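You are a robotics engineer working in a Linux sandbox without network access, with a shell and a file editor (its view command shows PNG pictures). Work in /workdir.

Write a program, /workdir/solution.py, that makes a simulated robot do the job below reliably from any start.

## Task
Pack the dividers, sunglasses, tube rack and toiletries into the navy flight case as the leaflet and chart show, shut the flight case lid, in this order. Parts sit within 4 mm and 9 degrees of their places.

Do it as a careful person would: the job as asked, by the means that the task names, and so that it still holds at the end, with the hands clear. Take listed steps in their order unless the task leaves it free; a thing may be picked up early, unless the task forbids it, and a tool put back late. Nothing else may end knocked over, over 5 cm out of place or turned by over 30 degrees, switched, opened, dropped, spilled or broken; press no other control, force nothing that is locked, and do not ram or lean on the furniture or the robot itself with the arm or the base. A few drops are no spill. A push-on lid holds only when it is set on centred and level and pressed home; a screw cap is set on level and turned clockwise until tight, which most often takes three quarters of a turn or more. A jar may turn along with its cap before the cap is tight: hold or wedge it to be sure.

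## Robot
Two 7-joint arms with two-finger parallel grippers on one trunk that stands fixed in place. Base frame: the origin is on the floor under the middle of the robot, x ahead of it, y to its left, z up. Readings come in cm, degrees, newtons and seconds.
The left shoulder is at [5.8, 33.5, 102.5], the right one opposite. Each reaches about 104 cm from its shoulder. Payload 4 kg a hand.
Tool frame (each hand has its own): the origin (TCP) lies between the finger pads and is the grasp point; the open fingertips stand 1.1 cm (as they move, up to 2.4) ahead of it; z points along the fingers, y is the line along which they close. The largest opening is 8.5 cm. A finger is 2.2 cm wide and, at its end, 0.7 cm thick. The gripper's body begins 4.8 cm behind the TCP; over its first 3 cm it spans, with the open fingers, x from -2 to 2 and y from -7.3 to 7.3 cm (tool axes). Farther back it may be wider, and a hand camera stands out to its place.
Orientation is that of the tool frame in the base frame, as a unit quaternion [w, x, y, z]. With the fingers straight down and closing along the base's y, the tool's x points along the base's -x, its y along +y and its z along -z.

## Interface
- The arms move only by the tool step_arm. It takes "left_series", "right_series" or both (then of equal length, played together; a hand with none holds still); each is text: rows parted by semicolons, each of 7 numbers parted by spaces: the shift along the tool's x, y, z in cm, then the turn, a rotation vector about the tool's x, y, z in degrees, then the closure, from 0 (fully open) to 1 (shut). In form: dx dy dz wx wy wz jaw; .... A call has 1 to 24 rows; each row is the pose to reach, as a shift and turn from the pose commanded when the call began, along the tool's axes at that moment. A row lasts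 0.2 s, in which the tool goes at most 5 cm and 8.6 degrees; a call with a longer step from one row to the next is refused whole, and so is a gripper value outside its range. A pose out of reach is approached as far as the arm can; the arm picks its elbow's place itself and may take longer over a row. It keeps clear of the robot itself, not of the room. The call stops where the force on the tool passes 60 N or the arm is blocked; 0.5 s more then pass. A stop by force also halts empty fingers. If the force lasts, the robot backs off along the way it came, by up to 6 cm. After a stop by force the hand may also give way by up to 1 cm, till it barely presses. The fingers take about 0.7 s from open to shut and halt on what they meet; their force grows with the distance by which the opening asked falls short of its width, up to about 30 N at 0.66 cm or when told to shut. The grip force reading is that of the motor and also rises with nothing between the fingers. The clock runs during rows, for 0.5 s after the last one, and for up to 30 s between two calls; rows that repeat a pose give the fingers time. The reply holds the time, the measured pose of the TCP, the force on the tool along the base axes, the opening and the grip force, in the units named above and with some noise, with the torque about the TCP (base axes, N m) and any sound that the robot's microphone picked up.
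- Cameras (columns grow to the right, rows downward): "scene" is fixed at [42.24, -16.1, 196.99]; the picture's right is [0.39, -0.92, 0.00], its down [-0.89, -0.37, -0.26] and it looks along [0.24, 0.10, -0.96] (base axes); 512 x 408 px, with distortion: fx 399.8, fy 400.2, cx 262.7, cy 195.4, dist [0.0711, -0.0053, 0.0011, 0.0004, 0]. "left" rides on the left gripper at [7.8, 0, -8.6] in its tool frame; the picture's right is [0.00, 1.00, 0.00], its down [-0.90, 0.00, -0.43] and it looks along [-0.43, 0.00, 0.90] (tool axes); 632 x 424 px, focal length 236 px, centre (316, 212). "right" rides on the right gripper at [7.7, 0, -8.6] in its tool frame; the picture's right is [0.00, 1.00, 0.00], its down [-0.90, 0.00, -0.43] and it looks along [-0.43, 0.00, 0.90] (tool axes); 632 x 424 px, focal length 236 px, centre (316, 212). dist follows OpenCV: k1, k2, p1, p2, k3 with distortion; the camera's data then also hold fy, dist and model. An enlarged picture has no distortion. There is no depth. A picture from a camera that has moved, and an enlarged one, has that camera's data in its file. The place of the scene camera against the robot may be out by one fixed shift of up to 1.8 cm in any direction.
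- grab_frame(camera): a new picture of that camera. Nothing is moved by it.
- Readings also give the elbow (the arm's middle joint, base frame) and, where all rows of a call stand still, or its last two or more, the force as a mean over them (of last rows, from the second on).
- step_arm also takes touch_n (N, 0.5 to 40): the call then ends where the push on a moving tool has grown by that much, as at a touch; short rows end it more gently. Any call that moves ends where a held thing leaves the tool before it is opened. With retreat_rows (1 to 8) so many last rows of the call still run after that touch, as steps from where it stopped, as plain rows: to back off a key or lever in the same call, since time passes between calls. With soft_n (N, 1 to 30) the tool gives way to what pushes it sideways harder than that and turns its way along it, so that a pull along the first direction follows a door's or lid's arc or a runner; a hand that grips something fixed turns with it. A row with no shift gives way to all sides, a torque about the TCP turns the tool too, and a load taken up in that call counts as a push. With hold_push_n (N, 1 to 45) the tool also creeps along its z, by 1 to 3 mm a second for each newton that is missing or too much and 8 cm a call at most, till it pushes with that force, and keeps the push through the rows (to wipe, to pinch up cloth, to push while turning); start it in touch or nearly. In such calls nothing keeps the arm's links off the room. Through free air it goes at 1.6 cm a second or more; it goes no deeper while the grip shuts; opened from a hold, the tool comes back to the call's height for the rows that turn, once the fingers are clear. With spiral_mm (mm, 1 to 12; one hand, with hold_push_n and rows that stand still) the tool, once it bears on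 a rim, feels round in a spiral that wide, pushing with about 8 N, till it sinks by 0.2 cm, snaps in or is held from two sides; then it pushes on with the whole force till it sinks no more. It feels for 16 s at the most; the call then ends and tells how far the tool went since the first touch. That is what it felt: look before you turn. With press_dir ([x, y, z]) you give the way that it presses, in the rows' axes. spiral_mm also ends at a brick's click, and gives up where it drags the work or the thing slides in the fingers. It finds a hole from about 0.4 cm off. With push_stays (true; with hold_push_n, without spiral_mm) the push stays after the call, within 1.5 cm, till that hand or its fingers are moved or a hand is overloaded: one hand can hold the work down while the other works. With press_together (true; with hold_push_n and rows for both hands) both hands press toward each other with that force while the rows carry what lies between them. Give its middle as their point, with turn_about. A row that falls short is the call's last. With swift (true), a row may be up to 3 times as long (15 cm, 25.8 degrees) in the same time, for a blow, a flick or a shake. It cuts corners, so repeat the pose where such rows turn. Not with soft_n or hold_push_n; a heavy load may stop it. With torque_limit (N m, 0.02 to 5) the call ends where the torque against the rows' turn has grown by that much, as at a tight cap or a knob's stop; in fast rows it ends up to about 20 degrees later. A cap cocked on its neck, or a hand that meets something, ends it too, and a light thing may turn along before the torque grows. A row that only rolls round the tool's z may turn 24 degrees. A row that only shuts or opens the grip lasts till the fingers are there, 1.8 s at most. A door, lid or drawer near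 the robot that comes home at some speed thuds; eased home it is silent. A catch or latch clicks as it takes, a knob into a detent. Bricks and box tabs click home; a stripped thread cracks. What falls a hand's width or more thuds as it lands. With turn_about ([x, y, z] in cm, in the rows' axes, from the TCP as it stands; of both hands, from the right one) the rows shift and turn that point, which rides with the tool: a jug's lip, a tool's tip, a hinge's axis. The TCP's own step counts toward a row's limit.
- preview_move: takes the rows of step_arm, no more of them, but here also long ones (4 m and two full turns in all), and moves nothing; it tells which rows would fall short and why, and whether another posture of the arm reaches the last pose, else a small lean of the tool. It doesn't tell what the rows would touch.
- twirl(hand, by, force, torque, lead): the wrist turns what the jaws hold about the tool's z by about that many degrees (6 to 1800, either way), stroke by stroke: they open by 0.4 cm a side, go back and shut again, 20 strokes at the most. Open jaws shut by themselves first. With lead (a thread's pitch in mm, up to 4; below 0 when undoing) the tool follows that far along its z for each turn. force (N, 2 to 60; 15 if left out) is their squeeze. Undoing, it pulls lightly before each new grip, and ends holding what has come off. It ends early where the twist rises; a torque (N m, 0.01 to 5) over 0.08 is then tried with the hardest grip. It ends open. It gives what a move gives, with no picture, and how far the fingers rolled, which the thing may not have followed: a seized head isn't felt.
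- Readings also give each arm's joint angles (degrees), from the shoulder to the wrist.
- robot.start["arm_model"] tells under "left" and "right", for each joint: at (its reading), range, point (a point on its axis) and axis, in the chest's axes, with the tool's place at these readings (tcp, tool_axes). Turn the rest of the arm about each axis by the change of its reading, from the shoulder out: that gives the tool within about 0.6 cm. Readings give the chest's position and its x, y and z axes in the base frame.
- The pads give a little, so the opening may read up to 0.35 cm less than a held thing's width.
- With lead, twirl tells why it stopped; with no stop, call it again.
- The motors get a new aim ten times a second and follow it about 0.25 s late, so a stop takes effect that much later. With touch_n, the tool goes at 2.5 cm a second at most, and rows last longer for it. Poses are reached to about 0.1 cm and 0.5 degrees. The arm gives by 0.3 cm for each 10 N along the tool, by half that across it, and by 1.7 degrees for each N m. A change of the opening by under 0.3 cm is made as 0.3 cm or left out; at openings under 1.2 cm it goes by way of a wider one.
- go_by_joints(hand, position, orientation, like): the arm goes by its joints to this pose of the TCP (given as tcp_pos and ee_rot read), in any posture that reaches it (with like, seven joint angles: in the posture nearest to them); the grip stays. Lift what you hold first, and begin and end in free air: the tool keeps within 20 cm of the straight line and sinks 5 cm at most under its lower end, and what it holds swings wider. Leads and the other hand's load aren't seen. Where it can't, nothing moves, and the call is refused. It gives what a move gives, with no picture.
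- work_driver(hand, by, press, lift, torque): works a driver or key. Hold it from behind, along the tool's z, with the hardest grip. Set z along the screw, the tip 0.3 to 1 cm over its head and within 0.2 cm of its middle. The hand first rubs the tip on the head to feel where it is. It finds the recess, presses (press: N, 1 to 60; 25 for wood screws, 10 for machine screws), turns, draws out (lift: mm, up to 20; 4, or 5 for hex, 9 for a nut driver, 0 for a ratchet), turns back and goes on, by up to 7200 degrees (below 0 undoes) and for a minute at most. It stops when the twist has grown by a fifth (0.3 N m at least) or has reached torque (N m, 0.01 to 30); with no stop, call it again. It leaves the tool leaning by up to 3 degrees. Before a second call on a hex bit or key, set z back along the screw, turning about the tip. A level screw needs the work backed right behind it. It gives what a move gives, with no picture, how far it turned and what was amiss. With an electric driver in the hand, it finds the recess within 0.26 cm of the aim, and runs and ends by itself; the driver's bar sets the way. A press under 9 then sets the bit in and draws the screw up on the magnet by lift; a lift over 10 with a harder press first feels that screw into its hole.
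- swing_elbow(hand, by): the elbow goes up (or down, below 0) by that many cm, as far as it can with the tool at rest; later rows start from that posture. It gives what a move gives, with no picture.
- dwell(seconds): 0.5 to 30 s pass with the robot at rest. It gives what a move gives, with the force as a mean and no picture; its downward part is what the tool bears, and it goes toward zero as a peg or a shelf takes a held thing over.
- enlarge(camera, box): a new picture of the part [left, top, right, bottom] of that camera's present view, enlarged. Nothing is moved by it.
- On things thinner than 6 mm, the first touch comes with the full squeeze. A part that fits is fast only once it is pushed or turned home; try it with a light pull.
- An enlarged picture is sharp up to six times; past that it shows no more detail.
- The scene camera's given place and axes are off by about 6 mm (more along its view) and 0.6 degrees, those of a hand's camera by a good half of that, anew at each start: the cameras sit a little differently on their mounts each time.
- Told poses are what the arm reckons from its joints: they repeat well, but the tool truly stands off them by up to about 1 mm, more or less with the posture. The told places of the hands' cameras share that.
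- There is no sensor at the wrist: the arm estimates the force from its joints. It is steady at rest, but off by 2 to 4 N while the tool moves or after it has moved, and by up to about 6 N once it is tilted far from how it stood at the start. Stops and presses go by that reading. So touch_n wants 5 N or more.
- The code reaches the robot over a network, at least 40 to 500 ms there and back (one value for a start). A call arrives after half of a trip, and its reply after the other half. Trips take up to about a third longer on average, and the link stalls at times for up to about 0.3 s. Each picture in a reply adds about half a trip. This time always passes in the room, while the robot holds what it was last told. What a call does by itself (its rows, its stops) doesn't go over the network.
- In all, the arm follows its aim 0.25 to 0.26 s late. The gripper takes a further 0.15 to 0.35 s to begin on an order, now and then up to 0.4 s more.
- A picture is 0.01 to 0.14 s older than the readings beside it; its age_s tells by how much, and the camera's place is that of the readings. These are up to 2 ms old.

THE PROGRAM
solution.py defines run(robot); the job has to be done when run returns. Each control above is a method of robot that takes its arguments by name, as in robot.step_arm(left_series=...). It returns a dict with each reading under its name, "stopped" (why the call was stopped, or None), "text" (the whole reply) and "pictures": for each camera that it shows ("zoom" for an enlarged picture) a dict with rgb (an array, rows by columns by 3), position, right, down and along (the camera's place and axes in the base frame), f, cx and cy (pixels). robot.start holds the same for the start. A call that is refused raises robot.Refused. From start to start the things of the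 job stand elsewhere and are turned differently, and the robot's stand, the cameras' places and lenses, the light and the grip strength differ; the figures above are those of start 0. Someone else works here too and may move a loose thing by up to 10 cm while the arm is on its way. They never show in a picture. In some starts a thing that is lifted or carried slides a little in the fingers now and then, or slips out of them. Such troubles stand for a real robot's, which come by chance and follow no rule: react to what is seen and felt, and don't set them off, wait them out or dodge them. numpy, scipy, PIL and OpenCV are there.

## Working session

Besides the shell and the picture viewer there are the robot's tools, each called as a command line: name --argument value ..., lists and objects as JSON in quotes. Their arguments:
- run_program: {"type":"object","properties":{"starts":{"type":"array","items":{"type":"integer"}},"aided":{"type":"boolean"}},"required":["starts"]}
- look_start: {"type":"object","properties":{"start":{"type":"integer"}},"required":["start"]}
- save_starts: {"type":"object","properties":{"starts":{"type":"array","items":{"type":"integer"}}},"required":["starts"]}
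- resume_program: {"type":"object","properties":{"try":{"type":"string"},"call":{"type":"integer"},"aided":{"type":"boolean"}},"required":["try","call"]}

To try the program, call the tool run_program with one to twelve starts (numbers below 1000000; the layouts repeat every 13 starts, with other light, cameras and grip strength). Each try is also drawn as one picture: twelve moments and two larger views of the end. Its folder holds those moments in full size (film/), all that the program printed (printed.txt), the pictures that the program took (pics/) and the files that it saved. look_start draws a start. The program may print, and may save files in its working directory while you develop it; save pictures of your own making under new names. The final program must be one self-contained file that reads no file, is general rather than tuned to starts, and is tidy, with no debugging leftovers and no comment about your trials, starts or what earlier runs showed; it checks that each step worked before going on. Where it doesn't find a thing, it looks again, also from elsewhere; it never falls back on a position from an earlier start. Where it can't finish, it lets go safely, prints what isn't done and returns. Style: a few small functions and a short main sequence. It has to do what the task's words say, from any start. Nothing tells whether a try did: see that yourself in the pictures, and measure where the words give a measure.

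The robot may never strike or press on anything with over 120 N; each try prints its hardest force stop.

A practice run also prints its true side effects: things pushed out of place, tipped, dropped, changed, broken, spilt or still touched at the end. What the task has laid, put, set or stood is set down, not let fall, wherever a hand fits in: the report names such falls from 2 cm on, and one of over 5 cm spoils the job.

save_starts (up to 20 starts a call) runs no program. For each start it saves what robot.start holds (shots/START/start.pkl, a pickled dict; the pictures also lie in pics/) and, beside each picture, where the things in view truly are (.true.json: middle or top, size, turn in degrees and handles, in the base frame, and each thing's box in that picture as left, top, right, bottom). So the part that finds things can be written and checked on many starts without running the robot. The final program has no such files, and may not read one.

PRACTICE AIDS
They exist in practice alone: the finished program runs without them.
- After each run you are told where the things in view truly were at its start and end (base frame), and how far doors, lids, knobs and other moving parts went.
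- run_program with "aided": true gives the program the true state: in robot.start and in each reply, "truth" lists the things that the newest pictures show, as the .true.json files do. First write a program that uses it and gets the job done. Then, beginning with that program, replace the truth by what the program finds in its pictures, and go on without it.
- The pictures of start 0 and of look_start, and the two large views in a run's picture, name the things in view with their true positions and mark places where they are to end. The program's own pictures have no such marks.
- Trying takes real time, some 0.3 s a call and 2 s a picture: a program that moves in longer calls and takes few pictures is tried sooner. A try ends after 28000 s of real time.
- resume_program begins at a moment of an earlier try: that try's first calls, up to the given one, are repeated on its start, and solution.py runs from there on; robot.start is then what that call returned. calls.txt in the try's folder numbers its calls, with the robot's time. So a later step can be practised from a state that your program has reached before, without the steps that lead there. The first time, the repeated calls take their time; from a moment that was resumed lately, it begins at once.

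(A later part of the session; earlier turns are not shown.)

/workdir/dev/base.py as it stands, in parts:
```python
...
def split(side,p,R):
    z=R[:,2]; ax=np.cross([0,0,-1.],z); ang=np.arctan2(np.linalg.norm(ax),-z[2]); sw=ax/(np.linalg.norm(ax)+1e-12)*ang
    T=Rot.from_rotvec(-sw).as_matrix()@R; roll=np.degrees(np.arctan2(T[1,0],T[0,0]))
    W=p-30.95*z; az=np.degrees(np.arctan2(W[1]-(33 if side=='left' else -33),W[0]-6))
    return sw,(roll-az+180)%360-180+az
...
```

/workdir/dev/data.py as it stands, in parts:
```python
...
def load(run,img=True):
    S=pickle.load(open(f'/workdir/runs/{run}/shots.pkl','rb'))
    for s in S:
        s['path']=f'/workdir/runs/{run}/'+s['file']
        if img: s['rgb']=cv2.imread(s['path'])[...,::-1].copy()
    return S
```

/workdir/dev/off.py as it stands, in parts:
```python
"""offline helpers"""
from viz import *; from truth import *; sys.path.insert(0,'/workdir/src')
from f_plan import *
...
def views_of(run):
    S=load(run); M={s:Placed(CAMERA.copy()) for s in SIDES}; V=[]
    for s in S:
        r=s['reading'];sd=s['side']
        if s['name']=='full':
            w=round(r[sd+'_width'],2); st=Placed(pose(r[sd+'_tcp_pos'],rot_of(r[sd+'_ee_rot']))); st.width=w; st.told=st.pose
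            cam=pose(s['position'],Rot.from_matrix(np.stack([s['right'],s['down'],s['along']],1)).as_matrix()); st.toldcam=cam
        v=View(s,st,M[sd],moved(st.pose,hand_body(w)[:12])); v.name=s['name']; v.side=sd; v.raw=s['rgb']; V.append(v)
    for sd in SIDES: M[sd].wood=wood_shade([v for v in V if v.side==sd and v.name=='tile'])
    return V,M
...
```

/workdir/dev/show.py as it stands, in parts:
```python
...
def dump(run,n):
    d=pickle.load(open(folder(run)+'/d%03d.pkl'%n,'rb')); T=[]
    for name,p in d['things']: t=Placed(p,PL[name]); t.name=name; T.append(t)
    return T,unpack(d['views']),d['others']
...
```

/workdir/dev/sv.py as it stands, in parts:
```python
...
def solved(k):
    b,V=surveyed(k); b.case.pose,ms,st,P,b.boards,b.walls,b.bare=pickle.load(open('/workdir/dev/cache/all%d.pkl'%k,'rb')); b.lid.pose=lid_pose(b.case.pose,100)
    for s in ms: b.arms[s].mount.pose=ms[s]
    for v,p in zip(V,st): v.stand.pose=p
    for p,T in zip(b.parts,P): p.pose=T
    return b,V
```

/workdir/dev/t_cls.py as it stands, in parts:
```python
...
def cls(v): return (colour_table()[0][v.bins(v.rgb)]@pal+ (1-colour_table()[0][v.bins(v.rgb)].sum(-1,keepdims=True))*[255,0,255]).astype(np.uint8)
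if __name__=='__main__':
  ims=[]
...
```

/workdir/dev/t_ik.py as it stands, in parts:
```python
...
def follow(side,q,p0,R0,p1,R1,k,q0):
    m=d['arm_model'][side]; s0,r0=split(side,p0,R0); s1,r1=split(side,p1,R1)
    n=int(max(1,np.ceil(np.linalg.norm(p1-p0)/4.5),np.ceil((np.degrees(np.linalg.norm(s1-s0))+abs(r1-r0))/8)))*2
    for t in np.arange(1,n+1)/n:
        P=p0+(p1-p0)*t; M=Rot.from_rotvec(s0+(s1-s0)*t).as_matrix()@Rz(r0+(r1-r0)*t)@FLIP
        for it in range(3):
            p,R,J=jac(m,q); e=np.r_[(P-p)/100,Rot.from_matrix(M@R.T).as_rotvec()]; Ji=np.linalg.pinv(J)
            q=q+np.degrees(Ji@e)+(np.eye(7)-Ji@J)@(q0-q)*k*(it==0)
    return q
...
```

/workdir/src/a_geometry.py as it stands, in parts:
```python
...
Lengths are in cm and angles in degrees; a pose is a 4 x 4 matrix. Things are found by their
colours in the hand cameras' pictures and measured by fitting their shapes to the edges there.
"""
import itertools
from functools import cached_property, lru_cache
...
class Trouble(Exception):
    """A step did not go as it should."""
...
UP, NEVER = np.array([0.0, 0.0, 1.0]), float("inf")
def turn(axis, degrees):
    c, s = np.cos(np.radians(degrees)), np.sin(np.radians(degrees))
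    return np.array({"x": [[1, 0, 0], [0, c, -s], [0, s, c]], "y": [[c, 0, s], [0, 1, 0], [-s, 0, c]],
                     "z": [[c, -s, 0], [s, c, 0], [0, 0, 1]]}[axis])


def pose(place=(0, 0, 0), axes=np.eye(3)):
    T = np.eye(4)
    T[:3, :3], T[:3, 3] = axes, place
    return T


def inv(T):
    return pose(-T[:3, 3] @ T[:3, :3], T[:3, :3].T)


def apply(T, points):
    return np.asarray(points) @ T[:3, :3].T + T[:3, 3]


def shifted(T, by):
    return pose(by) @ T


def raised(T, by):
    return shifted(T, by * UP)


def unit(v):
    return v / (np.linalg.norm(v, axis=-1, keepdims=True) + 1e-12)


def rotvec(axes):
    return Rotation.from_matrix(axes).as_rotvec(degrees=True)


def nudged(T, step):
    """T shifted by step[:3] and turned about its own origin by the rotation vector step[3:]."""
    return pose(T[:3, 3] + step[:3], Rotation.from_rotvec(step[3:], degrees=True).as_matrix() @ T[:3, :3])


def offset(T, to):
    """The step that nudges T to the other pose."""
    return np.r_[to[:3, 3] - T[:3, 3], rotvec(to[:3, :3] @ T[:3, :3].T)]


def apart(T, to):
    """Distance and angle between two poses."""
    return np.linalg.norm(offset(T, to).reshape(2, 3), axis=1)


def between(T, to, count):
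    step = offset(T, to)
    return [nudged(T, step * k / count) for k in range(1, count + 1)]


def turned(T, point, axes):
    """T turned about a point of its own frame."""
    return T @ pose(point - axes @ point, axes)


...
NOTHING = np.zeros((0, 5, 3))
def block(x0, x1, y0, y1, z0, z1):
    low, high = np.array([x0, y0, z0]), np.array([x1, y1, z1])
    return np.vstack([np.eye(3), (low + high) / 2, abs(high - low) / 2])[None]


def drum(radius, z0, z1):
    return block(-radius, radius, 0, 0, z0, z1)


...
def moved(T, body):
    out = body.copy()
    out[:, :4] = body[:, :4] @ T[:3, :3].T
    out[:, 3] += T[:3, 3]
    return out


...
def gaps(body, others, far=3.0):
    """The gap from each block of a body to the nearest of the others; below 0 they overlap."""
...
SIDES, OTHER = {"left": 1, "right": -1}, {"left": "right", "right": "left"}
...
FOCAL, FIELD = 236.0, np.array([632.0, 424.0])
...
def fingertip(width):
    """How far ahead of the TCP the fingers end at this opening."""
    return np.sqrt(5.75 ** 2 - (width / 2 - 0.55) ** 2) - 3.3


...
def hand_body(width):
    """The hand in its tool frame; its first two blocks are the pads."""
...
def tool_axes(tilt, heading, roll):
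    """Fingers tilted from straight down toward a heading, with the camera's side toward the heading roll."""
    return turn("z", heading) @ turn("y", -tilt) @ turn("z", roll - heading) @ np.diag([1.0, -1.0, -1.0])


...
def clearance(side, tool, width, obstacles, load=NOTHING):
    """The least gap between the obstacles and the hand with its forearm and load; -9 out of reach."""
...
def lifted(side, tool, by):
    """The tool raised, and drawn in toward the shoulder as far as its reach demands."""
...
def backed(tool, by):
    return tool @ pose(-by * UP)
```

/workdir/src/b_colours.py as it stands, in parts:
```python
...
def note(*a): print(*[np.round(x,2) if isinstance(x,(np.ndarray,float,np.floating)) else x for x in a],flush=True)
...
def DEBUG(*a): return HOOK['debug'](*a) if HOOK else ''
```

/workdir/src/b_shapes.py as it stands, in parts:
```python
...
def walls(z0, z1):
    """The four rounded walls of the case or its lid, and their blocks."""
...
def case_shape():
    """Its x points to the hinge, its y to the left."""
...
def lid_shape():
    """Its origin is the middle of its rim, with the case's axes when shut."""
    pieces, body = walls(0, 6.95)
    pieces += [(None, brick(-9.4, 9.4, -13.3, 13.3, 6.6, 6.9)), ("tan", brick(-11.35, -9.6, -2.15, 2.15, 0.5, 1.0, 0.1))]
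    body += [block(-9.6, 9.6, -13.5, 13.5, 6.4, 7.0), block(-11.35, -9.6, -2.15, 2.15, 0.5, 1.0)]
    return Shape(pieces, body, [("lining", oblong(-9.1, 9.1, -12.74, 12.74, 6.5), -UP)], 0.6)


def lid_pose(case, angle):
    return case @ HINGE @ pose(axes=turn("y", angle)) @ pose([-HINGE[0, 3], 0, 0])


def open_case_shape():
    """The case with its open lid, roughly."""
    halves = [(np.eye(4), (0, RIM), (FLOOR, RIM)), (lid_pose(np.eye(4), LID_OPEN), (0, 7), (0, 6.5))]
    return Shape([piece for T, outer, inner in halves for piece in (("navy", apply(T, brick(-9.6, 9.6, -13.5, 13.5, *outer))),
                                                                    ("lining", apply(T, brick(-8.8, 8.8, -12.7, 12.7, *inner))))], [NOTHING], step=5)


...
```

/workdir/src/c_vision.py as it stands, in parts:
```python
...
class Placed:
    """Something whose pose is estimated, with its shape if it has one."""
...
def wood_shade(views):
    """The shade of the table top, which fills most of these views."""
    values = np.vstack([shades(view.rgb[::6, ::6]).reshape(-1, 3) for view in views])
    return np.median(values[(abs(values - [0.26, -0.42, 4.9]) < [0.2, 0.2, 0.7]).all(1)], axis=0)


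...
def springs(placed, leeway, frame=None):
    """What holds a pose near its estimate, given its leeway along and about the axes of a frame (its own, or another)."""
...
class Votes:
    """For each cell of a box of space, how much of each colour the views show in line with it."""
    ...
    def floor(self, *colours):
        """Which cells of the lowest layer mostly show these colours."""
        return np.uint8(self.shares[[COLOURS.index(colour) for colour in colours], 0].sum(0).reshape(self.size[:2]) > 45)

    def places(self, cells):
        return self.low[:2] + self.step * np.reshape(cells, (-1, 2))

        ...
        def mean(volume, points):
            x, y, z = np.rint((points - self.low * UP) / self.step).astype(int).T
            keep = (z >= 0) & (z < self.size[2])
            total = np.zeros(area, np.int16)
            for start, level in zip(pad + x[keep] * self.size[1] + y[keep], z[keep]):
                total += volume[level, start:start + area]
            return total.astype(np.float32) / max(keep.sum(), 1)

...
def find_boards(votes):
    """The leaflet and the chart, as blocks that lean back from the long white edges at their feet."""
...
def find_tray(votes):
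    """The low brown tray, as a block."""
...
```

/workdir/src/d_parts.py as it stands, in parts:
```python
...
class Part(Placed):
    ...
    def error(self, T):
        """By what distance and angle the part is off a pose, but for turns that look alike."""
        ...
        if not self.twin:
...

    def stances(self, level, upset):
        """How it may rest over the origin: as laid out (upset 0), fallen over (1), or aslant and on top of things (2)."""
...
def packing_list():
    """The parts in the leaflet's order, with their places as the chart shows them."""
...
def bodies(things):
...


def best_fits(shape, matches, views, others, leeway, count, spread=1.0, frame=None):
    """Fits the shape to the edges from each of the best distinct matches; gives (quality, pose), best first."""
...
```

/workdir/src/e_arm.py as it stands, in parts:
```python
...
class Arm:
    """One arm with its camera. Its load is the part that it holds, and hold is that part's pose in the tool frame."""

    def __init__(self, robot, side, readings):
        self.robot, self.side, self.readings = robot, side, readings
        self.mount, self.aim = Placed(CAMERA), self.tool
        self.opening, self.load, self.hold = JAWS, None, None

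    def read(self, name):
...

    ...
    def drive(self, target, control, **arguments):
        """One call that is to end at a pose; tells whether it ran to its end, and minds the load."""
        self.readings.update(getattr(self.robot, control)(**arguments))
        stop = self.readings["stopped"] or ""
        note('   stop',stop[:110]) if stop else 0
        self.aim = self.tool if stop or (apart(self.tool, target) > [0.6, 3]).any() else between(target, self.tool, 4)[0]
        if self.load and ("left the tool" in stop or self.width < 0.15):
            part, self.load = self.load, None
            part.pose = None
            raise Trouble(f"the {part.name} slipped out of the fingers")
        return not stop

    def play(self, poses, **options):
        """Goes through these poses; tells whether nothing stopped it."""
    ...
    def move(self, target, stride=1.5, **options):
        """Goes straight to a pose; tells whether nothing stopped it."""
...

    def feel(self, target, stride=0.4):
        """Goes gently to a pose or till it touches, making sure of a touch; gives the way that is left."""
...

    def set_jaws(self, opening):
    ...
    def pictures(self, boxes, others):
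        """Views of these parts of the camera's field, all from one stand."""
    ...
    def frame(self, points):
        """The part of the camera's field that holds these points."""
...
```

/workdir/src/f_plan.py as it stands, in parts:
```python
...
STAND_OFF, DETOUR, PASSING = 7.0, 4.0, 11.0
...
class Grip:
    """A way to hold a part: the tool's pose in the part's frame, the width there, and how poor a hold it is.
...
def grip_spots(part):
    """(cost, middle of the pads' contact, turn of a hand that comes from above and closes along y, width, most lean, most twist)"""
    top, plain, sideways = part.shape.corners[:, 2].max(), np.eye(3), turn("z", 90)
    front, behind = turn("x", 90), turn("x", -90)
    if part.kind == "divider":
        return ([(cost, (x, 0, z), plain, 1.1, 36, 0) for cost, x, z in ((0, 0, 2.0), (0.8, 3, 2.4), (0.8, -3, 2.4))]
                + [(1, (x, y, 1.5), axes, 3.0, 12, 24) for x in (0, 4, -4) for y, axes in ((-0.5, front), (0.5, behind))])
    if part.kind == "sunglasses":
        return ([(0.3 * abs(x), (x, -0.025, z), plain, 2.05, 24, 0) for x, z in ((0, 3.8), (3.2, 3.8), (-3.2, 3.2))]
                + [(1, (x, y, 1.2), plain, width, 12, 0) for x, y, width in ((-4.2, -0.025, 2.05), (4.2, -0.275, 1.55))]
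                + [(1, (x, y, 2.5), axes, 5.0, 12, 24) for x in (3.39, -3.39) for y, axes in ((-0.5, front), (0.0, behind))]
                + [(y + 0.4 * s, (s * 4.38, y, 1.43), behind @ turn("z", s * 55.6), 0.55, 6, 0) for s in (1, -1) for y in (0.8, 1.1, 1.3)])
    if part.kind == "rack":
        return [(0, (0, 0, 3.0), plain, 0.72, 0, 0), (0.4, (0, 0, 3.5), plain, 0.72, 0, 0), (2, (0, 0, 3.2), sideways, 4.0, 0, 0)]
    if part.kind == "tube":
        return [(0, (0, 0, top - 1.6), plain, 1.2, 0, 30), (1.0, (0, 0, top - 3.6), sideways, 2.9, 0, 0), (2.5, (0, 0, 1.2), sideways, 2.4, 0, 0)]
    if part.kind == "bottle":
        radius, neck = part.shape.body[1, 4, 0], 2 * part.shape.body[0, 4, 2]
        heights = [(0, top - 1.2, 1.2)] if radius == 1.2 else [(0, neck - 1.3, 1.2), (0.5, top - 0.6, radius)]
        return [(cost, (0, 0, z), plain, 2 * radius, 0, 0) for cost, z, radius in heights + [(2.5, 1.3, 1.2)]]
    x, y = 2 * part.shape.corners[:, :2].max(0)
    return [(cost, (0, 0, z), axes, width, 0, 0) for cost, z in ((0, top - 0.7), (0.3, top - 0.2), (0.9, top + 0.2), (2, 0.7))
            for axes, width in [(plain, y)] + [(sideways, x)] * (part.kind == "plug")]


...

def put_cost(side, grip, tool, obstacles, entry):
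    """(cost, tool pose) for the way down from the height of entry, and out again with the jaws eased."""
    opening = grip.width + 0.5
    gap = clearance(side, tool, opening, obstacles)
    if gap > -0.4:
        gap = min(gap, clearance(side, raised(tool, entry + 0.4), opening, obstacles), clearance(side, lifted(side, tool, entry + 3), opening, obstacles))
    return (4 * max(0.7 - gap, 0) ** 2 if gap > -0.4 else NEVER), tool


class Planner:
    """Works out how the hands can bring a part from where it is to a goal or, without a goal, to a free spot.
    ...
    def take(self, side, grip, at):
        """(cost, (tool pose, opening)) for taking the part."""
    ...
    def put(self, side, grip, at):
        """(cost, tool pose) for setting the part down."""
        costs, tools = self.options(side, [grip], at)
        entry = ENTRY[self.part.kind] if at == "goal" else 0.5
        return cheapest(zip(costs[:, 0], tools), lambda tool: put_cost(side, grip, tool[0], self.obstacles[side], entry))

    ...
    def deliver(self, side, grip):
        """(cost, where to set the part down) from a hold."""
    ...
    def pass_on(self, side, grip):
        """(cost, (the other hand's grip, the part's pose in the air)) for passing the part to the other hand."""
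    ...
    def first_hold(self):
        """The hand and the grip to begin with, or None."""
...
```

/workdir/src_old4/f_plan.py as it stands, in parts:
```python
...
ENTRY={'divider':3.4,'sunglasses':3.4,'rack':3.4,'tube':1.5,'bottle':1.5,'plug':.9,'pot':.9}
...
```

```bash
cd /workdir/src
python - <<'E'
s=open('f_plan.py').read()
s=s.replace('''def put_cost(side, grip, tool, obstacles, entry):
    """(cost, tool pose) for the way down from the height of entry, and out again with the jaws eased."""
    opening = grip.width + 0.5
''','''def eased(part, width):
    """The opening at which the fingers come off a part; a tube gets wider toward its crimp."""
    return 4.2 if part.kind == "tube" and width > 2 else width + 0.6


def put_cost(side, tool, opening, obstacles, entry):
    """(cost, tool pose) for the way down from the height of entry, and out again."""
''')
s=s.replace('lambda tool: put_cost(side, grip, tool[0], self.obstacles[side], entry))','lambda tool: put_cost(side, tool[0], eased(self.part, grip.width), self.obstacles[side], entry))')
open('f_plan.py','w').write(s)
E
cat > g_bench.py <<'E'
from f_plan import *
# ---------------------------------------------------------------- the work place

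STATIONS = [(50, 8, 102, 30, 0, 0), (60, 18, 102, 10, 0, 80), (72, 30, 106, 28, -10, -20), (66, 46, 100, 35, -70, -80), (50, 38, 102, 30, 0, 0)]
TILES = [(0, 0, 316, 212), (316, 0, 632, 212), (0, 190, 316, 402), (316, 190, 632, 402)]


def station(side, x, y, z, tilt, heading, roll):
    """A tool pose given for the left arm, mirrored for the right one."""
    s = SIDES[side]
    return pose((x, s * y, z), tool_axes(tilt, s * heading, s * roll))


class Bench:
    """The robot's arms and all that is known of the table."""

    def __init__(self, robot):
        readings = dict(robot.start)
        self.arms = {side: Arm(robot, side, readings) for side in SIDES}
        self.case, self.lid, self.lid_angle = Placed(None, case_shape()), Placed(None, lid_shape()), LID_OPEN
        self.parts, self.packed, self.tours = packing_list(), [], 0
        self.walls = np.concatenate([block(40, 150, -99, 99, 0, 90), block(79, 150, -99, 99, 0, 100)])
        self.level, self.boards, self.bare = None, NOTHING, np.zeros((0, 3))

    @property
    def to_pack(self):
        return [part for part in self.parts if part not in self.packed]

    def holder(self, part):
        return self.case if part.holder == "case" else next(other for other in self.parts if other.kind == "rack")

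    def goal(self, part):
        return self.holder(part).pose @ part.place

    def settle(self):
        """Lets the lid and the packed parts follow the case."""
        self.lid.pose = lid_pose(self.case.pose, self.lid_angle)
        for part in (part for part in self.parts if part in self.packed):
            part.pose = self.goal(part)

    def things(self, *without):
        return np.concatenate([self.boards, bodies([thing for thing in [self.case, self.lid] + self.parts if thing not in without])])

    def obstacles(self, arm, *without):
        return np.concatenate([self.walls, self.things(arm.load, *without), self.arms[OTHER[arm.side]].body])

    def rest(self, side):
        """Where an idle hand waits, with its camera on the case."""
        y = 0 if self.case.pose is None else np.clip(self.case.pose[1, 3], -10, 10)
        return shifted(station(side, 46, 32, 102, 55, -50, -50), [0, y, 0])

    def travel(self, arm, target):
        arm.travel(target, self.obstacles(arm), [station(arm.side, 55, y, 104, 25, 0, 0) for y in (30, 5)])

    def park(self, arm):
        if apart(arm.tool, self.rest(arm.side))[0] > 2:
            self.travel(arm, self.rest(arm.side))
        if arm.opening:
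            arm.set_jaws(0)

    def look(self, points):
        """A close view of these points from each camera that has them before it."""
        views = []
        for side, arm in self.arms.items():
            local = apply(inv(arm.tool @ arm.mount.pose), points.mean(0))
            if (abs(local[:2]) * FOCAL < local[2] * FIELD / 2).all():
                views += arm.pictures([arm.frame(points)], self.arms[OTHER[side]].body)
        return views

    def tour(self):
        """Views of the whole table, taken by each empty hand in turn, and from other places each time."""
        views, aside = [], turn("z", 140 * self.tours + 120) @ [5.0 * bool(self.tours), 0, 0]
        self.tours += 1
        for arm in sorted(self.arms.values(), key=lambda arm: arm.tool[0, 3], reverse=True):
            self.park(arm)
        for side, arm in self.arms.items():
            own = []
            for T in (station(side, *place) for place in STATIONS):
                with suppress(Trouble):
                    self.travel(arm, T if clearance(side, shifted(T, aside), 0, self.obstacles(arm)) < 2 else shifted(T, aside))
                own += arm.pictures(TILES, self.arms[OTHER[side]].body)
            arm.mount.wood = wood_shade(own)
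            self.park(arm)
            views += own + arm.pictures(TILES[:2] + [(200, 70, 432, 226)], self.arms[OTHER[side]].body)
        return views

    def refine(self, parts, views):
        """Fits the case, these parts and the cameras' places to all the views together; tells how well the case fits."""
        free = springs(self.case, FLAT)
        for arm in self.arms.values():
            free |= springs(arm.mount, [0.03 if self.packed else 0.37] * 6)
        for view in views:
            free |= springs(view.stand, [0.04] * 3 + [0.05] * 3)
        for part in parts:
            free |= springs(part, LOOSE)
        seen = fit([self.case] + parts, views, free, (0.5, 0.4, 0.3, 0.2, 0.1, 0.1), self.things(self.case, *parts))
        self.level = self.case.pose[2, 3]
        self.settle()
        note('refine',seen[self.case][0],self.case.pose[:3,3])
        return seen[self.case][0]

    def find_case(self, views):
        """Finds the case with its open lid, and by it how the cameras sit on the hands."""
        votes = Votes(views, (40, -50, 66), (105, 50, 106), 1.2, NOTHING)
        matches = votes.matches(open_case_shape(), [pose((0, 0, z), turn("z", yaw)) for z in np.arange(68, 80, 1.2) for yaw in range(-60, 61, 6)])
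        results = []
        for _, T in matches[:3]:
            self.case.pose = T
            seen = fit([self.case], views[::2] + views[1::4], springs(self.case, FLAT), (1.5, 1.2, 1.0, 0.7, 0.5, 0.3), NOTHING)
            results.append((seen[self.case][0], self.case.pose))
        self.case.pose = max(results, key=lambda result: result[0])[1]
        self.settle()
        if self.refine([], views) < 0.4:
            raise Trouble("the open case is not to be seen")

    def find_lid(self, views):
        """Measures how far the lid is open; tells whether it was seen."""
        for angles in ([self.lid_angle], range(0, 106, 4)):
            guesses = [(1, lid_pose(self.case.pose, angle)) for angle in angles]
            quality, T = best_fits(self.lid.shape, guesses, views, self.case.body, [0.05, 0.05, 0.05, 0.01, 3, 0.01], 99, 0, self.case.pose @ HINGE)[0]
            note('lid',quality,rotvec((inv(self.case.pose) @ T)[:3, :3])[1],DEBUG('lid',[Placed(T,self.lid.shape)],views[:2],self.case.body))
            if quality > 0.35:
                self.lid_angle = rotvec((inv(self.case.pose) @ T)[:3, :3])[1]
                self.settle()
                return True
        return False

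    def review(self, views):
        """Forgets the parts that are not where they were, and notes whether the one in hand last is in its place."""
        for part in self.to_pack[:1]:
            if part.pose is None and self.tours > 1:
                part.pose = self.goal(part)
        for part in (part for part in self.parts if part.pose is not None):
            quality, length = fit([part], views, springs(part, LOOSE), COARSE[2:], self.things(part))[part]
            note('  review',part.name,quality,length,part.error(self.goal(part)) if part in self.packed else '') if part in self.packed or quality<WELL_SEEN[part.kind] else 0
            if part not in self.packed:
                part.pose = part.pose if quality > WELL_SEEN[part.kind] else None
            elif quality < 0.12 and length > 60:
                self.packed.remove(part)
                part.pose = None
            elif quality > WELL_SEEN[part.kind] and (part.error(self.goal(part)) > [0.5, 10]).any():
                self.packed.remove(part)
        self.settle()

    def find_parts(self, views, upset, doubt):
        """Searches the views for the parts whose poses are not known, and takes the clearest finds first."""
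        lost = [part for part in self.parts if part.pose is None]
        votes = Votes(views, (44, -62, self.level + 0.2), (104, 58, self.level + 9.5), 0.4, self.things())
        found = []
        for shape, part in {part.shape: part for part in lost}.items():
            matches = votes.matches(shape, part.stances(self.level, upset))
            fits = best_fits(shape, matches, views, self.things(), LOOSE, (16 if part.long else 8) + 12 * upset)
            found += [(quality - WELL_SEEN[part.kind] - doubt, shape, T) for quality, T in fits]
        for margin, shape, T in sorted(found, key=lambda result: -result[0] - 0.04 * (result[2][2, 2] > 0.9)):
            part = next((part for part in lost if part.shape is shape and part.pose is None), None)
            if part and margin > 0 and gaps(moved(T, shape.body), self.things()).min() > -0.8:
                part.pose = T
                note('  found',part.name,upset,margin+WELL_SEEN[part.kind]+doubt,apply(T,shape.centre),T[2,:3]) if self.tours>1 or upset or T[2,2]<.95 else 0

    def floor_votes(self, views):
        return Votes(views, (44, -66, self.level + 0.2), (112, 66, self.level + 0.5), 0.4, self.things())

    def map_table(self, views):
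        """Notes what else the hands have to keep clear of, and where the table is bare."""
        votes = self.floor_votes(views)
        self.walls = np.concatenate([block(40, 150, -99, 99, 0, self.level), block(0, 150, -99, -61, 0, self.level + 15), find_tray(votes)])
        room = cv2.distanceTransform(np.pad(cv2.medianBlur(votes.floor("wood", "shade"), 5), 1), cv2.DIST_L2, 5)[1:-1, 1:-1] * votes.step
        self.bare = np.c_[votes.places(np.argwhere(room > 0)), room[room > 0]][::7]

    def survey(self):
        """Looks the table over and brings all poses up to date."""
        views = self.tour()
        DEBUG('survey',[],views,NOTHING)
        if self.case.pose is None or self.refine([], views) < 0.35:
            self.find_case(views)
        if not len(self.boards):
            self.boards = find_boards(self.floor_votes(views))
        self.find_lid(views[::3])
        self.review(views)
        if self.tours == 1:
            self.find_parts(views, 0, 0)
            self.refine([part for part in self.parts if part.pose is not None], views)
        for upset, doubt in ((1, 0.08), (2, 0)):
            if any(part.pose is None for part in self.parts):
                self.find_parts(views, upset, doubt)
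        self.map_table(views)
        note('missing',[p.name for p in self.parts if p.pose is None])

    def spots(self, part):
        """Places on the bare table with room for a part, the handiest first."""
        room = np.minimum(self.bare[:, 2], 4 + part.shape.radius)
        worth = room - 0.12 * np.hypot(2 * (self.bare[:, 0] - 64), self.bare[:, 1] - self.case.pose[1, 3])
        spots, others = [], self.things(part)
        for x, y, room in self.bare[np.argsort(-worth)]:
            spot = np.array([x, y, self.level])
            if room > np.linalg.norm(part.shape.corners[:, :2], axis=1).max() + 0.5 and all(np.linalg.norm(spot - other) > 8 for other in spots):
                if gaps(moved(pose(spot), drum(part.shape.radius, 0, 5)), others).min() > 0.5:
                    spots.append(spot)
            if len(spots) == 5:
                break
        return spots

    def planner(self, part, packing, *without):
        fixed = np.concatenate([self.walls, self.things(part, *without)])
        obstacles = {side: np.concatenate([fixed, moved(self.rest(OTHER[side]), hand_body(0.0))]) for side in SIDES}
        return Planner(part, self.goal(part) if packing else None, obstacles | {None: fixed}, self.spots(part))
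E
sed -i 's/^import itertools/import itertools\nfrom contextlib import suppress/' a_geometry.py
cat > h_work.py <<'E'
from g_bench import *
# ---------------------------------------------------------------- handling

TAB, TAB_WIDTH = (-11.0, 0, 0.75), 4.3


def outline(thing, T=None):
    return apply(thing.pose if T is None else T, thing.shape.corners)


def confirm(bench, part):
    """Looks whether a resting part is where it is thought to be, and corrects its pose."""
    views, inside = bench.look(outline(part)), part.error(bench.goal(part))[0] < 1.5 if bench.holder(part).pose is not None else False
    before=part.pose
    free = springs(part, [0.4, 0.4, 0.15, 1.5, 1.5, 5] if part.pose[2, 2] > 0.9 else [0.3] * 3 + [3] * 3)
    for view in views:
        free |= springs(view.stand, [0.05] * 6)
    quality = fit([part], views, free, COARSE[1:], bench.things(part))[part][0]
    note('  confirm',quality,part.error(before),DEBUG('confirm',[part],views,bench.things(part)))
    if quality < WELL_SEEN[part.kind] * (0.55 if inside else 0.75):
        part.pose = None
        raise Trouble(f"the {part.name} is not where it was")


def find_hold(bench, arm, views, guesses):
    """Searches the views for the load, which may have slid or swung between the pads; tells whether it is there."""
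    part, tool, pads = arm.load, arm.tool, (fingertip(arm.width) - 0.9) * UP
    swings = [(1, raised(turned(tool, pads, turn("y", angle)) @ hold, -slide))
              for hold in guesses for angle in (0, 9, -9, 20, -20, 35, -35) for slide in (0, 1)]
    for tried, enough in (([(1, tool @ hold) for hold in guesses], 1.1), (swings, 0.55)):
        quality, part.pose = best_fits(part.shape, tried, views, bench.things(part), [0.5, 0.25, 0.5, 4, 6, 4], 999, 0, tool)[0]
        note('   search',quality,offset(arm.hold,inv(tool)@part.pose)) if enough<1 else 0
        if quality > enough * WELL_SEEN[part.kind]:
            return True
    return False


def measure(bench, arm, holder=None, guesses=None):
    """Measures how the load sits in the hand, from guesses if that is in doubt, and where its holder is."""
    part, tool = arm.load, arm.tool
    part.pose = tool @ arm.hold
    points = outline(part)
    if holder:
        points = np.vstack([points, outline(part, bench.goal(part)) * [1, 1, 0] + (bench.level + INSERT) * UP])
    views, things = bench.look(np.vstack([points + [1.2, 1.2, 0], points - [1.2, 1.2, 0]])), [part] + [holder] * bool(holder)
    if guesses and not find_hold(bench, arm, views, guesses):
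        note(DEBUG('lost',things,views,bench.things(*things)))
        raise Trouble(f"the {part.name} is not to be seen in the hand")
    free = springs(part, [0.15, 0.1, 0.15, 1.5, 1.5, 1.5], tool)
    if holder:
        free |= springs(holder, [0.3, 0.3, 0.1, 0.01, 0.01, 0.6])
    for view in views:
        if view.mount is not arm.mount:
            free |= springs(view.stand, [0.08] * 6)
    before=holder and holder.pose
    seen = fit(things, views, free, COARSE[1:] if guesses else FINE, bench.things(*things))
    note('  measure',np.array([seen[t][0] for t in things]),'hold',offset(arm.hold,inv(tool)@part.pose),*(('holder',offset(before,holder.pose)[[0,1,2,5]]) if holder else ()),DEBUG('measure',things,views,bench.things(*things)))
    arm.hold = inv(tool) @ part.pose
    if holder and seen[holder][0] < 0.25:
        raise Trouble(f"the place for the {part.name} is not where it was")


def grasp(arm, name, tool, width):
    """Goes in along the fingers and shuts them; on a miss it opens them and backs off."""
    opening = arm.opening
    arm.move(backed(tool, STAND_OFF))
    if arm.feel(tool) < 0.6:
        arm.set_jaws(0)
        note('  gripped',arm.read('width'),'of',width,arm.read('gripper_force'),arm.read('wrist_force'))
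        if max(0.2, 0.6 * width - 0.3) < arm.read("width") < width + 1.0:
            return
        arm.set_jaws(opening)
    arm.move(backed(tool, STAND_OFF), 1.0)
    raise Trouble(f"the fingers missed the {name}")


def release(arm):
    """Opens the fingers a little and draws them up off the load."""
    part, closing = arm.load, arm.tool[:3, 1]
    part.pose, arm.load = arm.tool @ arm.hold, None
    arm.set_jaws(eased(part, arm.width))
    arm.move(shifted(arm.aim, 2.5 * unit(UP - closing * closing[2])), 0.5)
    arm.move(lifted(arm.side, arm.aim, 4))


def hover(bench, arm, tool, heights):
    """The pose over a tool pose, at one of these heights, in which the hand and its load have room."""
    obstacles = bench.obstacles(arm)
    return max((lifted(arm.side, tool, height) for height in heights), key=lambda T: min(clearance(arm.side, T, arm.width, obstacles, arm.cargo), 1.0))


def pick(bench, part, packing):
    """Takes a part with the hand that suits it best; gives that arm, or None if no hand gets at it."""
    for _ in range(3):
        planner, planned = bench.planner(part, packing), part.pose
        hold = planner.first_hold()
        if hold is None:
            return None
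        (side, grip), (tool, opening) = hold, planner.take(*hold, "here")[1]
        note(part.name,side,'at',apply(planned,part.shape.centre),'grip',grip.tool[:3,3],grip.width,grip.cost,ang(tool),'cost',planner.take(*hold,'here')[0],opening)
        arm = bench.arms[side]
        bench.park(bench.arms[OTHER[side]])
        if arm.opening > opening:
            arm.set_jaws(opening)
        bench.travel(arm, backed(tool, STAND_OFF))
        arm.set_jaws(opening)
        confirm(bench, part)
        if (part.error(planned) < [0.5, 6]).all():
            break
    change = part.pose @ inv(planned)
    tool = nudged(tool, np.r_[apply(change, tool[:3, 3]) - tool[:3, 3], 0, 0, rotvec(change[:3, :3])[2] * bool(part.twin)])
    grasp(arm, part.name, tool, grip.width)
    arm.load, arm.hold, square = part, inv(grip.tool), inv(grip.square.tool)
    arm.move(hover(bench, arm, arm.aim, (3, 4.5, 6)), 0.6)
    measure(bench, arm, guesses=[arm.hold] + between(arm.hold, square, round(apart(arm.hold, square)[1] / 6)))
    return arm


def put(bench, arm, tool, holder, wiggle):
    """Sets the load on the table or into its holder, and lets it go there; if it does not go home, lifts it again."""
    part, planned, base = arm.load, arm.hold, holder or Placed(np.eye(4))
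    place, entry = inv(base.pose) @ tool @ planned, ENTRY[part.kind] if holder else 0.5

    def over(height):
        return raised(base.pose @ place, height) @ inv(arm.hold)

    note('  put',ang(tool),*(('ease',offset(part.place,place)[2]) if holder else ('stage',tool[:3,3])),'gap',clearance(arm.side,tool,arm.width+.5,bench.obstacles(arm)))
    bench.travel(arm, hover(bench, arm, tool, entry + np.array([2.5, 5, 8])))
    measure(bench, arm, holder, [arm.hold])
    if (apart(planned, arm.hold) > [0.6, 7]).any():
        return
    arm.move(over(entry + 0.4), 1.0)
    measure(bench, arm, holder)
    arm.move(over(entry + 0.3))
    if wiggle:
        arm.play([shifted(over(entry + 0.2 - 0.04 * k), turn("z", 45 * k) @ [wiggle, 0, 0]) for k in range(24)], touch_n=6)
    beyond = -0.2 if (base.pose @ place)[2, 3] < (bench.goal(part)[2, 3] if holder else bench.level) + 0.15 else 0.0
    arm.feel(over(beyond), 0.16)
    note('  down',offset(over(0),arm.tool)[:3],arm.read('wrist_force'))
    if holder and not part.long and offset(over(0), arm.tool)[2] > 0.35:
        arm.play([arm.aim] * 4, hold_push_n=8, spiral_mm=3, press_dir=(-UP @ arm.tool[:3, :3]).tolist())
        note('  spiral',offset(over(0),arm.tool)[:3])
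    if offset(over(0), arm.tool)[2] < 0.35:
        with suppress(Trouble):
            if part.long and holder:
                measure(bench, arm, holder, [arm.hold])
            if (apart(over(0), arm.tool) < [0.5, 5]).all():
                return release(arm)
    note('  CAUGHT',offset(over(0),arm.tool))
    if arm.load:
        arm.move(raised(arm.aim, entry + 2.5), 0.5)
        measure(bench, arm, guesses=[arm.hold])


def hand_over(bench, giver, grip, meeting):
    """Passes the load to the other hand; gives that arm."""
    part, taker = giver.load, bench.arms[OTHER[giver.side]]
    note('  hand over',grip.tool[:3,3],grip.width,ang(meeting@inv(giver.hold)),ang(meeting@grip.tool))
    bench.travel(giver, meeting @ inv(giver.hold))
    measure(bench, giver, guesses=[giver.hold])
    taker.set_jaws(grip.width + 2.0)
    bench.travel(taker, backed(part.pose @ grip.tool, STAND_OFF))
    measure(bench, giver, guesses=[giver.hold])
    grasp(taker, part.name, part.pose @ grip.tool, grip.width)
    giver.load, taker.load, taker.hold = None, part, inv(grip.tool)
    giver.set_jaws(giver.width + 1.0)
    giver.move(backed(giver.aim, STAND_OFF), 1.0)
    bench.park(giver)
    measure(bench, taker, guesses=[taker.hold])
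    return taker


def bring(bench, arm, packing):
    """Brings the load to its place or, if it is to be taken afresh or only moved aside, onto the bare table."""
    part = arm.load
    for wiggle in (0, 0, 0.12, 0.2, 0.12, 0.25):
        planner, grip = bench.planner(part, packing), Grip(inv(arm.hold), arm.width)
        cost, where = planner.deliver(arm.side, grip)
        passing = planner.pass_on(arm.side, grip)[1] if cost > PASSING + 2 else None
        if passing:
            arm = hand_over(bench, arm, *passing)
        elif cost < NEVER:
            put(bench, arm, planner.put(arm.side, grip, where)[1], bench.holder(part) if where == "goal" else None, wiggle)
        if not arm.load:
            if part.pose is None:
                raise Trouble(f"the {part.name} slipped out of the fingers")
            return confirm(bench, part)
    raise Trouble(f"the {part.name} cannot be set down in its place")


def lid_arc(bench, angle, tilt):
    """The tool's poses on the lid's tab, from where the lid stands to an angle."""
    case, angles = bench.case.pose, np.linspace(bench.lid_angle, angle, 6 + int(abs(angle - bench.lid_angle) / 2.5))
    return [backed(pose(apply(lid_pose(case, a), TAB), case[:3, :3] @ tool_axes(np.interp(a, [0, LID_OPEN], [50, tilt]), 0, 0)),
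                   fingertip(TAB_WIDTH) - 0.5) for a in angles]


def swing_lid(bench, angle):
    """Leads the lid by its tab to an angle, and looks whether it stays there."""
    def room(side, tilt):
        arc, obstacles = lid_arc(bench, angle, tilt), np.concatenate([bench.walls, bench.things(bench.lid, bench.case)])
        return min(1.5, *(clearance(side, T, 6.0, obstacles) for T in arc[::2] + [arc[-1], backed(arc[0], STAND_OFF)])) - 0.01 * tilt

    side, tilt = max(itertools.product(SIDES, (38, 48, 58)), key=lambda choice: room(*choice))
    note('lid to',angle,side,tilt,room(side,tilt))
    arm, arc = bench.arms[side], lid_arc(bench, angle, tilt)
    bench.park(bench.arms[OTHER[side]])
    bench.travel(arm, backed(arc[0], STAND_OFF))
    arm.set_jaws(6.0)
    grasp(arm, "lid's tab", arc[0], TAB_WIDTH)
    if arm.play(arc[1:-2]):
        arm.move(arc[-1], 0.2, touch_n=8)
    note('  lid end',offset(arc[-1],arm.tool),arm.read('wrist_force'))
    arm.set_jaws(6.0)
    arm.move(backed(arm.aim, STAND_OFF), 1.0)
    bench.lid_angle = angle
    bench.settle()
    bench.park(arm)
    if not bench.find_lid(bench.look(outline(bench.lid))) or abs(bench.lid_angle - angle) > (6 if angle else 1.5):
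        raise Trouble("the lid is not where it was led")


def clear_way(bench, part):
    """Moves aside what keeps the hands from a part: the open lid, or a part that is to be packed later."""
    others = [other for other in bench.to_pack if other is not part and other.pose is not None] + [bench.lid] * bool(bench.lid_angle > 80)
    for other in sorted(others, key=lambda other: gaps(part.body, other.body, 30.0).min())[:5]:
        if bench.planner(part, False, other).first_hold():
            if other is bench.lid:
                return swing_lid(bench, LID_AJAR)
            if arm := pick(bench, other, False):
                return bring(bench, arm, False)
    raise Trouble(f"no hand gets at the {part.name}")


def pack(bench, part):
    """Handles a part till it is seen in its place."""
    if part.pose is None:
        raise Trouble(f"the {part.name} is not to be seen")
    for _ in range(6):
        note('  is off by',part.error(bench.goal(part))) if part.error(bench.goal(part))[0]<3 else 0
        if (part.error(bench.goal(part)) < [0.34, 7.5]).all():
            bench.packed.append(part)
            return bench.settle()
        packing = bench.lid_angle > 90
        if arm := pick(bench, part, packing):
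            bring(bench, arm, packing)
            if not packing:
                swing_lid(bench, LID_OPEN)
        else:
            clear_way(bench, part)
    raise Trouble(f"the {part.name} does not come to sit in its place")


def let_go(bench, arm):
    """Lowers the load as it is, onto the bare table if that can be reached, and opens the fingers."""
    part = arm.load
    corners = outline(part, arm.tool @ arm.hold)
    foot = np.r_[corners.mean(0)[:2], corners[:, 2].min()] - arm.tool[:3, 3]
    overs = [pose(spot - foot + 5 * UP, arm.tool[:3, :3]) for spot in bench.spots(part)] + [arm.tool]
    with suppress(Trouble):
        bench.travel(arm, max(overs, key=lambda T: min(clearance(arm.side, T, arm.width, bench.obstacles(arm), arm.cargo), 2)))
    if arm.load:
        arm.feel(raised(arm.aim, bench.level - 1 - foot[2] - arm.aim[2, 3]))
        release(arm)


def run(robot):
    bench = Bench(robot)
    for _ in range(12):
        try:
            bench.survey()
            if not bench.to_pack:
                if bench.lid_angle > 1.5:
                    swing_lid(bench, 0)
                return print("All is packed and the lid is shut.")
            for part in bench.to_pack:
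                pack(bench, part)
        except (Trouble, robot.Refused) as trouble:
            print(f"Looking again: {trouble}.")
            for arm in bench.arms.values():
                with suppress(Trouble, robot.Refused):
                    if arm.load:
                        let_go(bench, arm)
    print("Not done: " + "".join(f"packing the {part.name}, " for part in bench.to_pack) + "shutting the lid.")
E
cd ../dev
cat > rt.py <<'E'
"""run-time helpers for development"""
import os,sys,pickle,time,traceback
os.environ['OMP_NUM_THREADS']=os.environ['OPENBLAS_NUM_THREADS']='1'
sys.path.insert(0,'/workdir/src')
import h_work
from h_work import *
cv2.setNumThreads(1)
np.set_printoptions(precision=2,suppress=True,linewidth=200)
def pack_views(views):
    return [dict(jpg=cv2.imencode('.jpg',v.rgb[...,::-1],[cv2.IMWRITE_JPEG_QUALITY,97,cv2.IMWRITE_JPEG_SAMPLING_FACTOR,cv2.IMWRITE_JPEG_SAMPLING_FACTOR_444])[1],f=v.f,middle=v.middle,stand=v.stand.pose,sid=id(v.stand),mount=v.mount.pose,side=v.mount.side,wood=v.mount.wood,hands=v.hands) for v in views]
N=[0]; B=[]
def state(b): return dict(case=b.case.pose,lid=b.lid_angle,poses=[p.pose for p in b.parts],packed=[b.parts.index(p) for p in b.packed],tours=b.tours,walls=b.walls,level=b.level,boards=b.boards,bare=b.bare.astype(np.float32),
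    arms={s:dict(mount=a.mount.pose,wood=getattr(a.mount,'wood',None),opening=a.opening,load=a.load and b.parts.index(a.load),hold=a.hold) for s,a in b.arms.items()},readings={k:v for k,v in b.arms['left'].readings.items() if k not in('pictures','arm_model')})
def restore(b,S,readings=False):
    b.case.pose,b.lid_angle,b.tours,b.walls,b.level,b.boards,b.bare=[S[k] for k in 'case lid tours walls level boards bare'.split()]
    for p,T in zip(b.parts,S['poses']): p.pose=T
    b.packed=[b.parts[i] for i in S['packed']]
    for s,a in b.arms.items():
        d=S['arms'][s]; a.mount.pose,a.mount.wood,a.opening,a.hold=d['mount'],d['wood'],d['opening'],d['hold']; a.load=None if d['load'] is None else b.parts[d['load']]
        if readings: a.readings.update(S['readings']); a.aim=a.tool
    if b.case.pose is not None: b.lid.pose=lid_pose(b.case.pose,b.lid_angle)
def debug(tag,things,views,others):
    N[0]+=1
    pickle.dump(dict(tag=tag,things=[(getattr(t,'name','lid' if tag=='lid' else 'case'),t.pose) for t in things],views=pack_views(views),others=others,state=state(B[-1])),open('d%03d.pkl'%N[0],'wb')); return '#%d@%d'%(N[0],B[-1].arms['left'].readings['time'])
init=Bench.__init__
def bench_init(b,robot):
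    init(b,robot); B.append(b)
    for s,a in b.arms.items(): a.mount.side=s
Bench.__init__=bench_init
def number(): return int(os.getcwd().split('start')[-1].split('_')[0])
def preload(b,k):
    b.case.pose,ms,st,P,b.boards,b.walls,b.bare=pickle.load(open('/workdir/dev/cache/all%d.pkl'%k,'rb')); b.level=b.case.pose[2,3]; b.tours=1; b.settle()
    b.walls[0]=block(40,150,-99,99,0,b.level)[0]
    for p,T in zip(b.parts,P): p.pose=T
    for s,(m,w) in pickle.load(open('/workdir/dev/cache/mounts%d.pkl'%k,'rb')).items(): b.arms[s].mount.wood=w; b.arms[s].mount.pose=m
def logged(f,robot):
    """runs f with the log in a file; prints the gist"""
    HOOK['debug']=debug; t0=time.time()
    with open('log.txt','w') as o:
        old=sys.stdout; sys.stdout=o
        try: f(robot)
        except Exception: print('CRASH'); traceback.print_exc(file=o)
        sys.stdout=old
    L=open('log.txt').read().split('\n'); print(*[l for l in L if l.startswith(('Looking','Not done','All is','CRASH'))],'caught',sum('CAUGHT' in l for l in L),'real %d cpu %d'%(time.time()-t0,time.process_time()))
E
python - <<'E'
import pickle
for k in range(13):
    ms=pickle.load(open('/workdir/dev/cache/all%d.pkl'%k,'rb'))[1]
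    run='011_start8' if k==8 else '012_start%d'%k
    pickle.dump({d['side']:(ms[d['side']],d['wood']) for d in pickle.load(open('/workdir/runs/%s/survey001.pkl'%run,'rb'))},open('/workdir/dev/cache/mounts%d.pkl'%k,'wb'))
E
cat > t_plan.py <<'E'
from rt import *
class R:
    start={**{s+'_tcp_pos':[46,32*v,102] for s,v in SIDES.items()},**{s+'_ee_rot':[0,0,1,0] for s in SIDES},'time':0}
def plan(b,p,packing=True):
    t0=time.process_time(); P=b.planner(p,packing); h=P.first_hold()
    if h is None: return 'NONE %.1fs'%(time.process_time()-t0),99
    s,g=h; c,(T,o)=P.take(s,g,'here'); held=g if p.kind=='sunglasses' else g.square; c2,w=P.deliver(s,held); out='%s %s w%.1f g%.1f take %.1f %s o%.1f'%(s,g.tool[:3,3].round(1),g.width,g.cost,c,ang(T),o)
    if c2>PASSING+2:
        c3,r=P.pass_on(s,g.square); out+=' PASS %.1f'%c3+(' %s %s %s'%(r[0].tool[:3,3].round(1),ang(r[1]@g.tool),ang(r[1]@r[0].tool)) if r else '')
    else: out+=' -> %s %.1f %s'%(w,c2,ang(P.put(s,held,w)[1]))
    return out+' %.1fs'%(time.process_time()-t0),c+c2+g.cost
if __name__=='__main__':
  for k in map(int,sys.argv[2:]):
    b=Bench(R); preload(b,k); t0=time.process_time()
    for p in b.parts:
        out,c=plan(b,p)
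        if c>float(sys.argv[1]): print(k,p.name,out,flush=True)
        if c==99: b.lid_angle=LID_AJAR; b.settle(); print('   ajar',plan(b,p,False)[0]); b.lid_angle=100
        b.packed.append(p); b.settle()
    print(k,'total %.0fs'%(time.process_time()-t0))
E
export OMP_NUM_THREADS=1 OPENBLAS_NUM_THREADS=1; (timeout 550 python t_plan.py 6 0 1 2 3 4 5 > o1 2>&1 & timeout 550 python t_plan.py 6 6 7 8 9 10 11 12 > o2 2>&1; wait); cat o1 o2 | cut -c1-200; du -sh /workdir/runs; df -h /workdir | tail -1
```

```text
0 total 20s
1 yellow sunglasses left [-5.1  2.2  0.4] w0.6 g0.9 take 2.7 t56 h24 r27 o1.5 PASS 5.9 [ 0.9 -0.   5.1] t80 h-122 r-60 t65 h68 r-28 54.9s
1 total 78s
2 yellow sunglasses left [1.3 0.1 4.7] w2.0 g0.8 take 1.2 t50 h-47 r129 o5.5 -> 3 10.7 t55 h-40 r126 8.1s
2 plug left [-0.  -1.   4.4] w4.0 g0.3 take 1.5 t45 h-81 r-83 o6.3 -> 0 6.7 t45 h90 r90 2.1s
2 total 29s
3 yellow sunglasses NONE 1.6s
   ajar NONE 1.5s
3 tube rack NONE 0.1s
   ajar NONE 0.0s
3 total 25s
4 yellow sunglasses left [ 2.8 -1.5  2.2] w5.0 g2.7 take 3.9 t34 h-55 r-55 o8.5 PASS 12.5 [-3.6 -0.   4.7] t70 h-119 r139 t44 h0 r0 19.9s
4 mint tin right [-0.4  0.   4.1] w4.0 g0.9 take 0.1 t15 h-65 r-65 o6.3 -> goal 5.4 t16 h48 r48 5.0s
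4 total 40s
5 yellow sunglasses left [-0.2  0.3  5.3] w2.0 g1.5 take 0.3 t14 h32 r90 o4.3 -> goal 4.8 t14 h-145 r-88 1.4s
5 total 21s
6 white sunglasses NONE 70.1s
   ajar NONE 4.7s
6 total 96s
7 yellow sunglasses left [-5.   2.4  0.5] w0.6 g0.9 take 2.1 t41 h2 r-177 o1.5 PASS 5.4 [ 0.6 -0.   5.2] t71 h-65 r159 t63 h118 r21 34.4s
7 total 56s
8 total 23s
9 total 20s
10 yellow sunglasses left [-0.4  0.4  5.2] w2.0 g2.2 take 0.6 t24 h7 r60 o5.5 -> 0 7.3 t23 h-47 r5 14.1s
10 lip balm NONE 0.8s
   ajar right [-0.9  0.   6.4] w2.4 g0.0 take 1.3 t36 h20 r19 o4.7 -> 0 4.5 t35 h0 r0 0.0s
10 total 30s
11 total 24s
12 white sunglasses left [-3.4 -0.2  4.7] w2.0 g1.7 take 1.3 t11 h-35 r99 o2.9 -> goal 5.3 t10 h-53 r89 28.1s
12 yellow sunglasses left [-5.   2.4  0.5] w0.6 g0.9 take 2.2 t42 h4 r-173 o1.5 PASS 5.0 [ 0.  -0.   5.3] t71 h-65 r159 t59 h90 r0 26.3s
12 face wash NONE 0.1s
   ajar right [-0.  -0.8  5.7] w2.9 g1.0 take 0.5 t35 h33 r33 o6.4 -> 8 4.5 t35 h90 r90 0.1s
12 total 70s
1.9G	/workdir/runs
/dev/vda        252G  3.6G   78G   5% /
```

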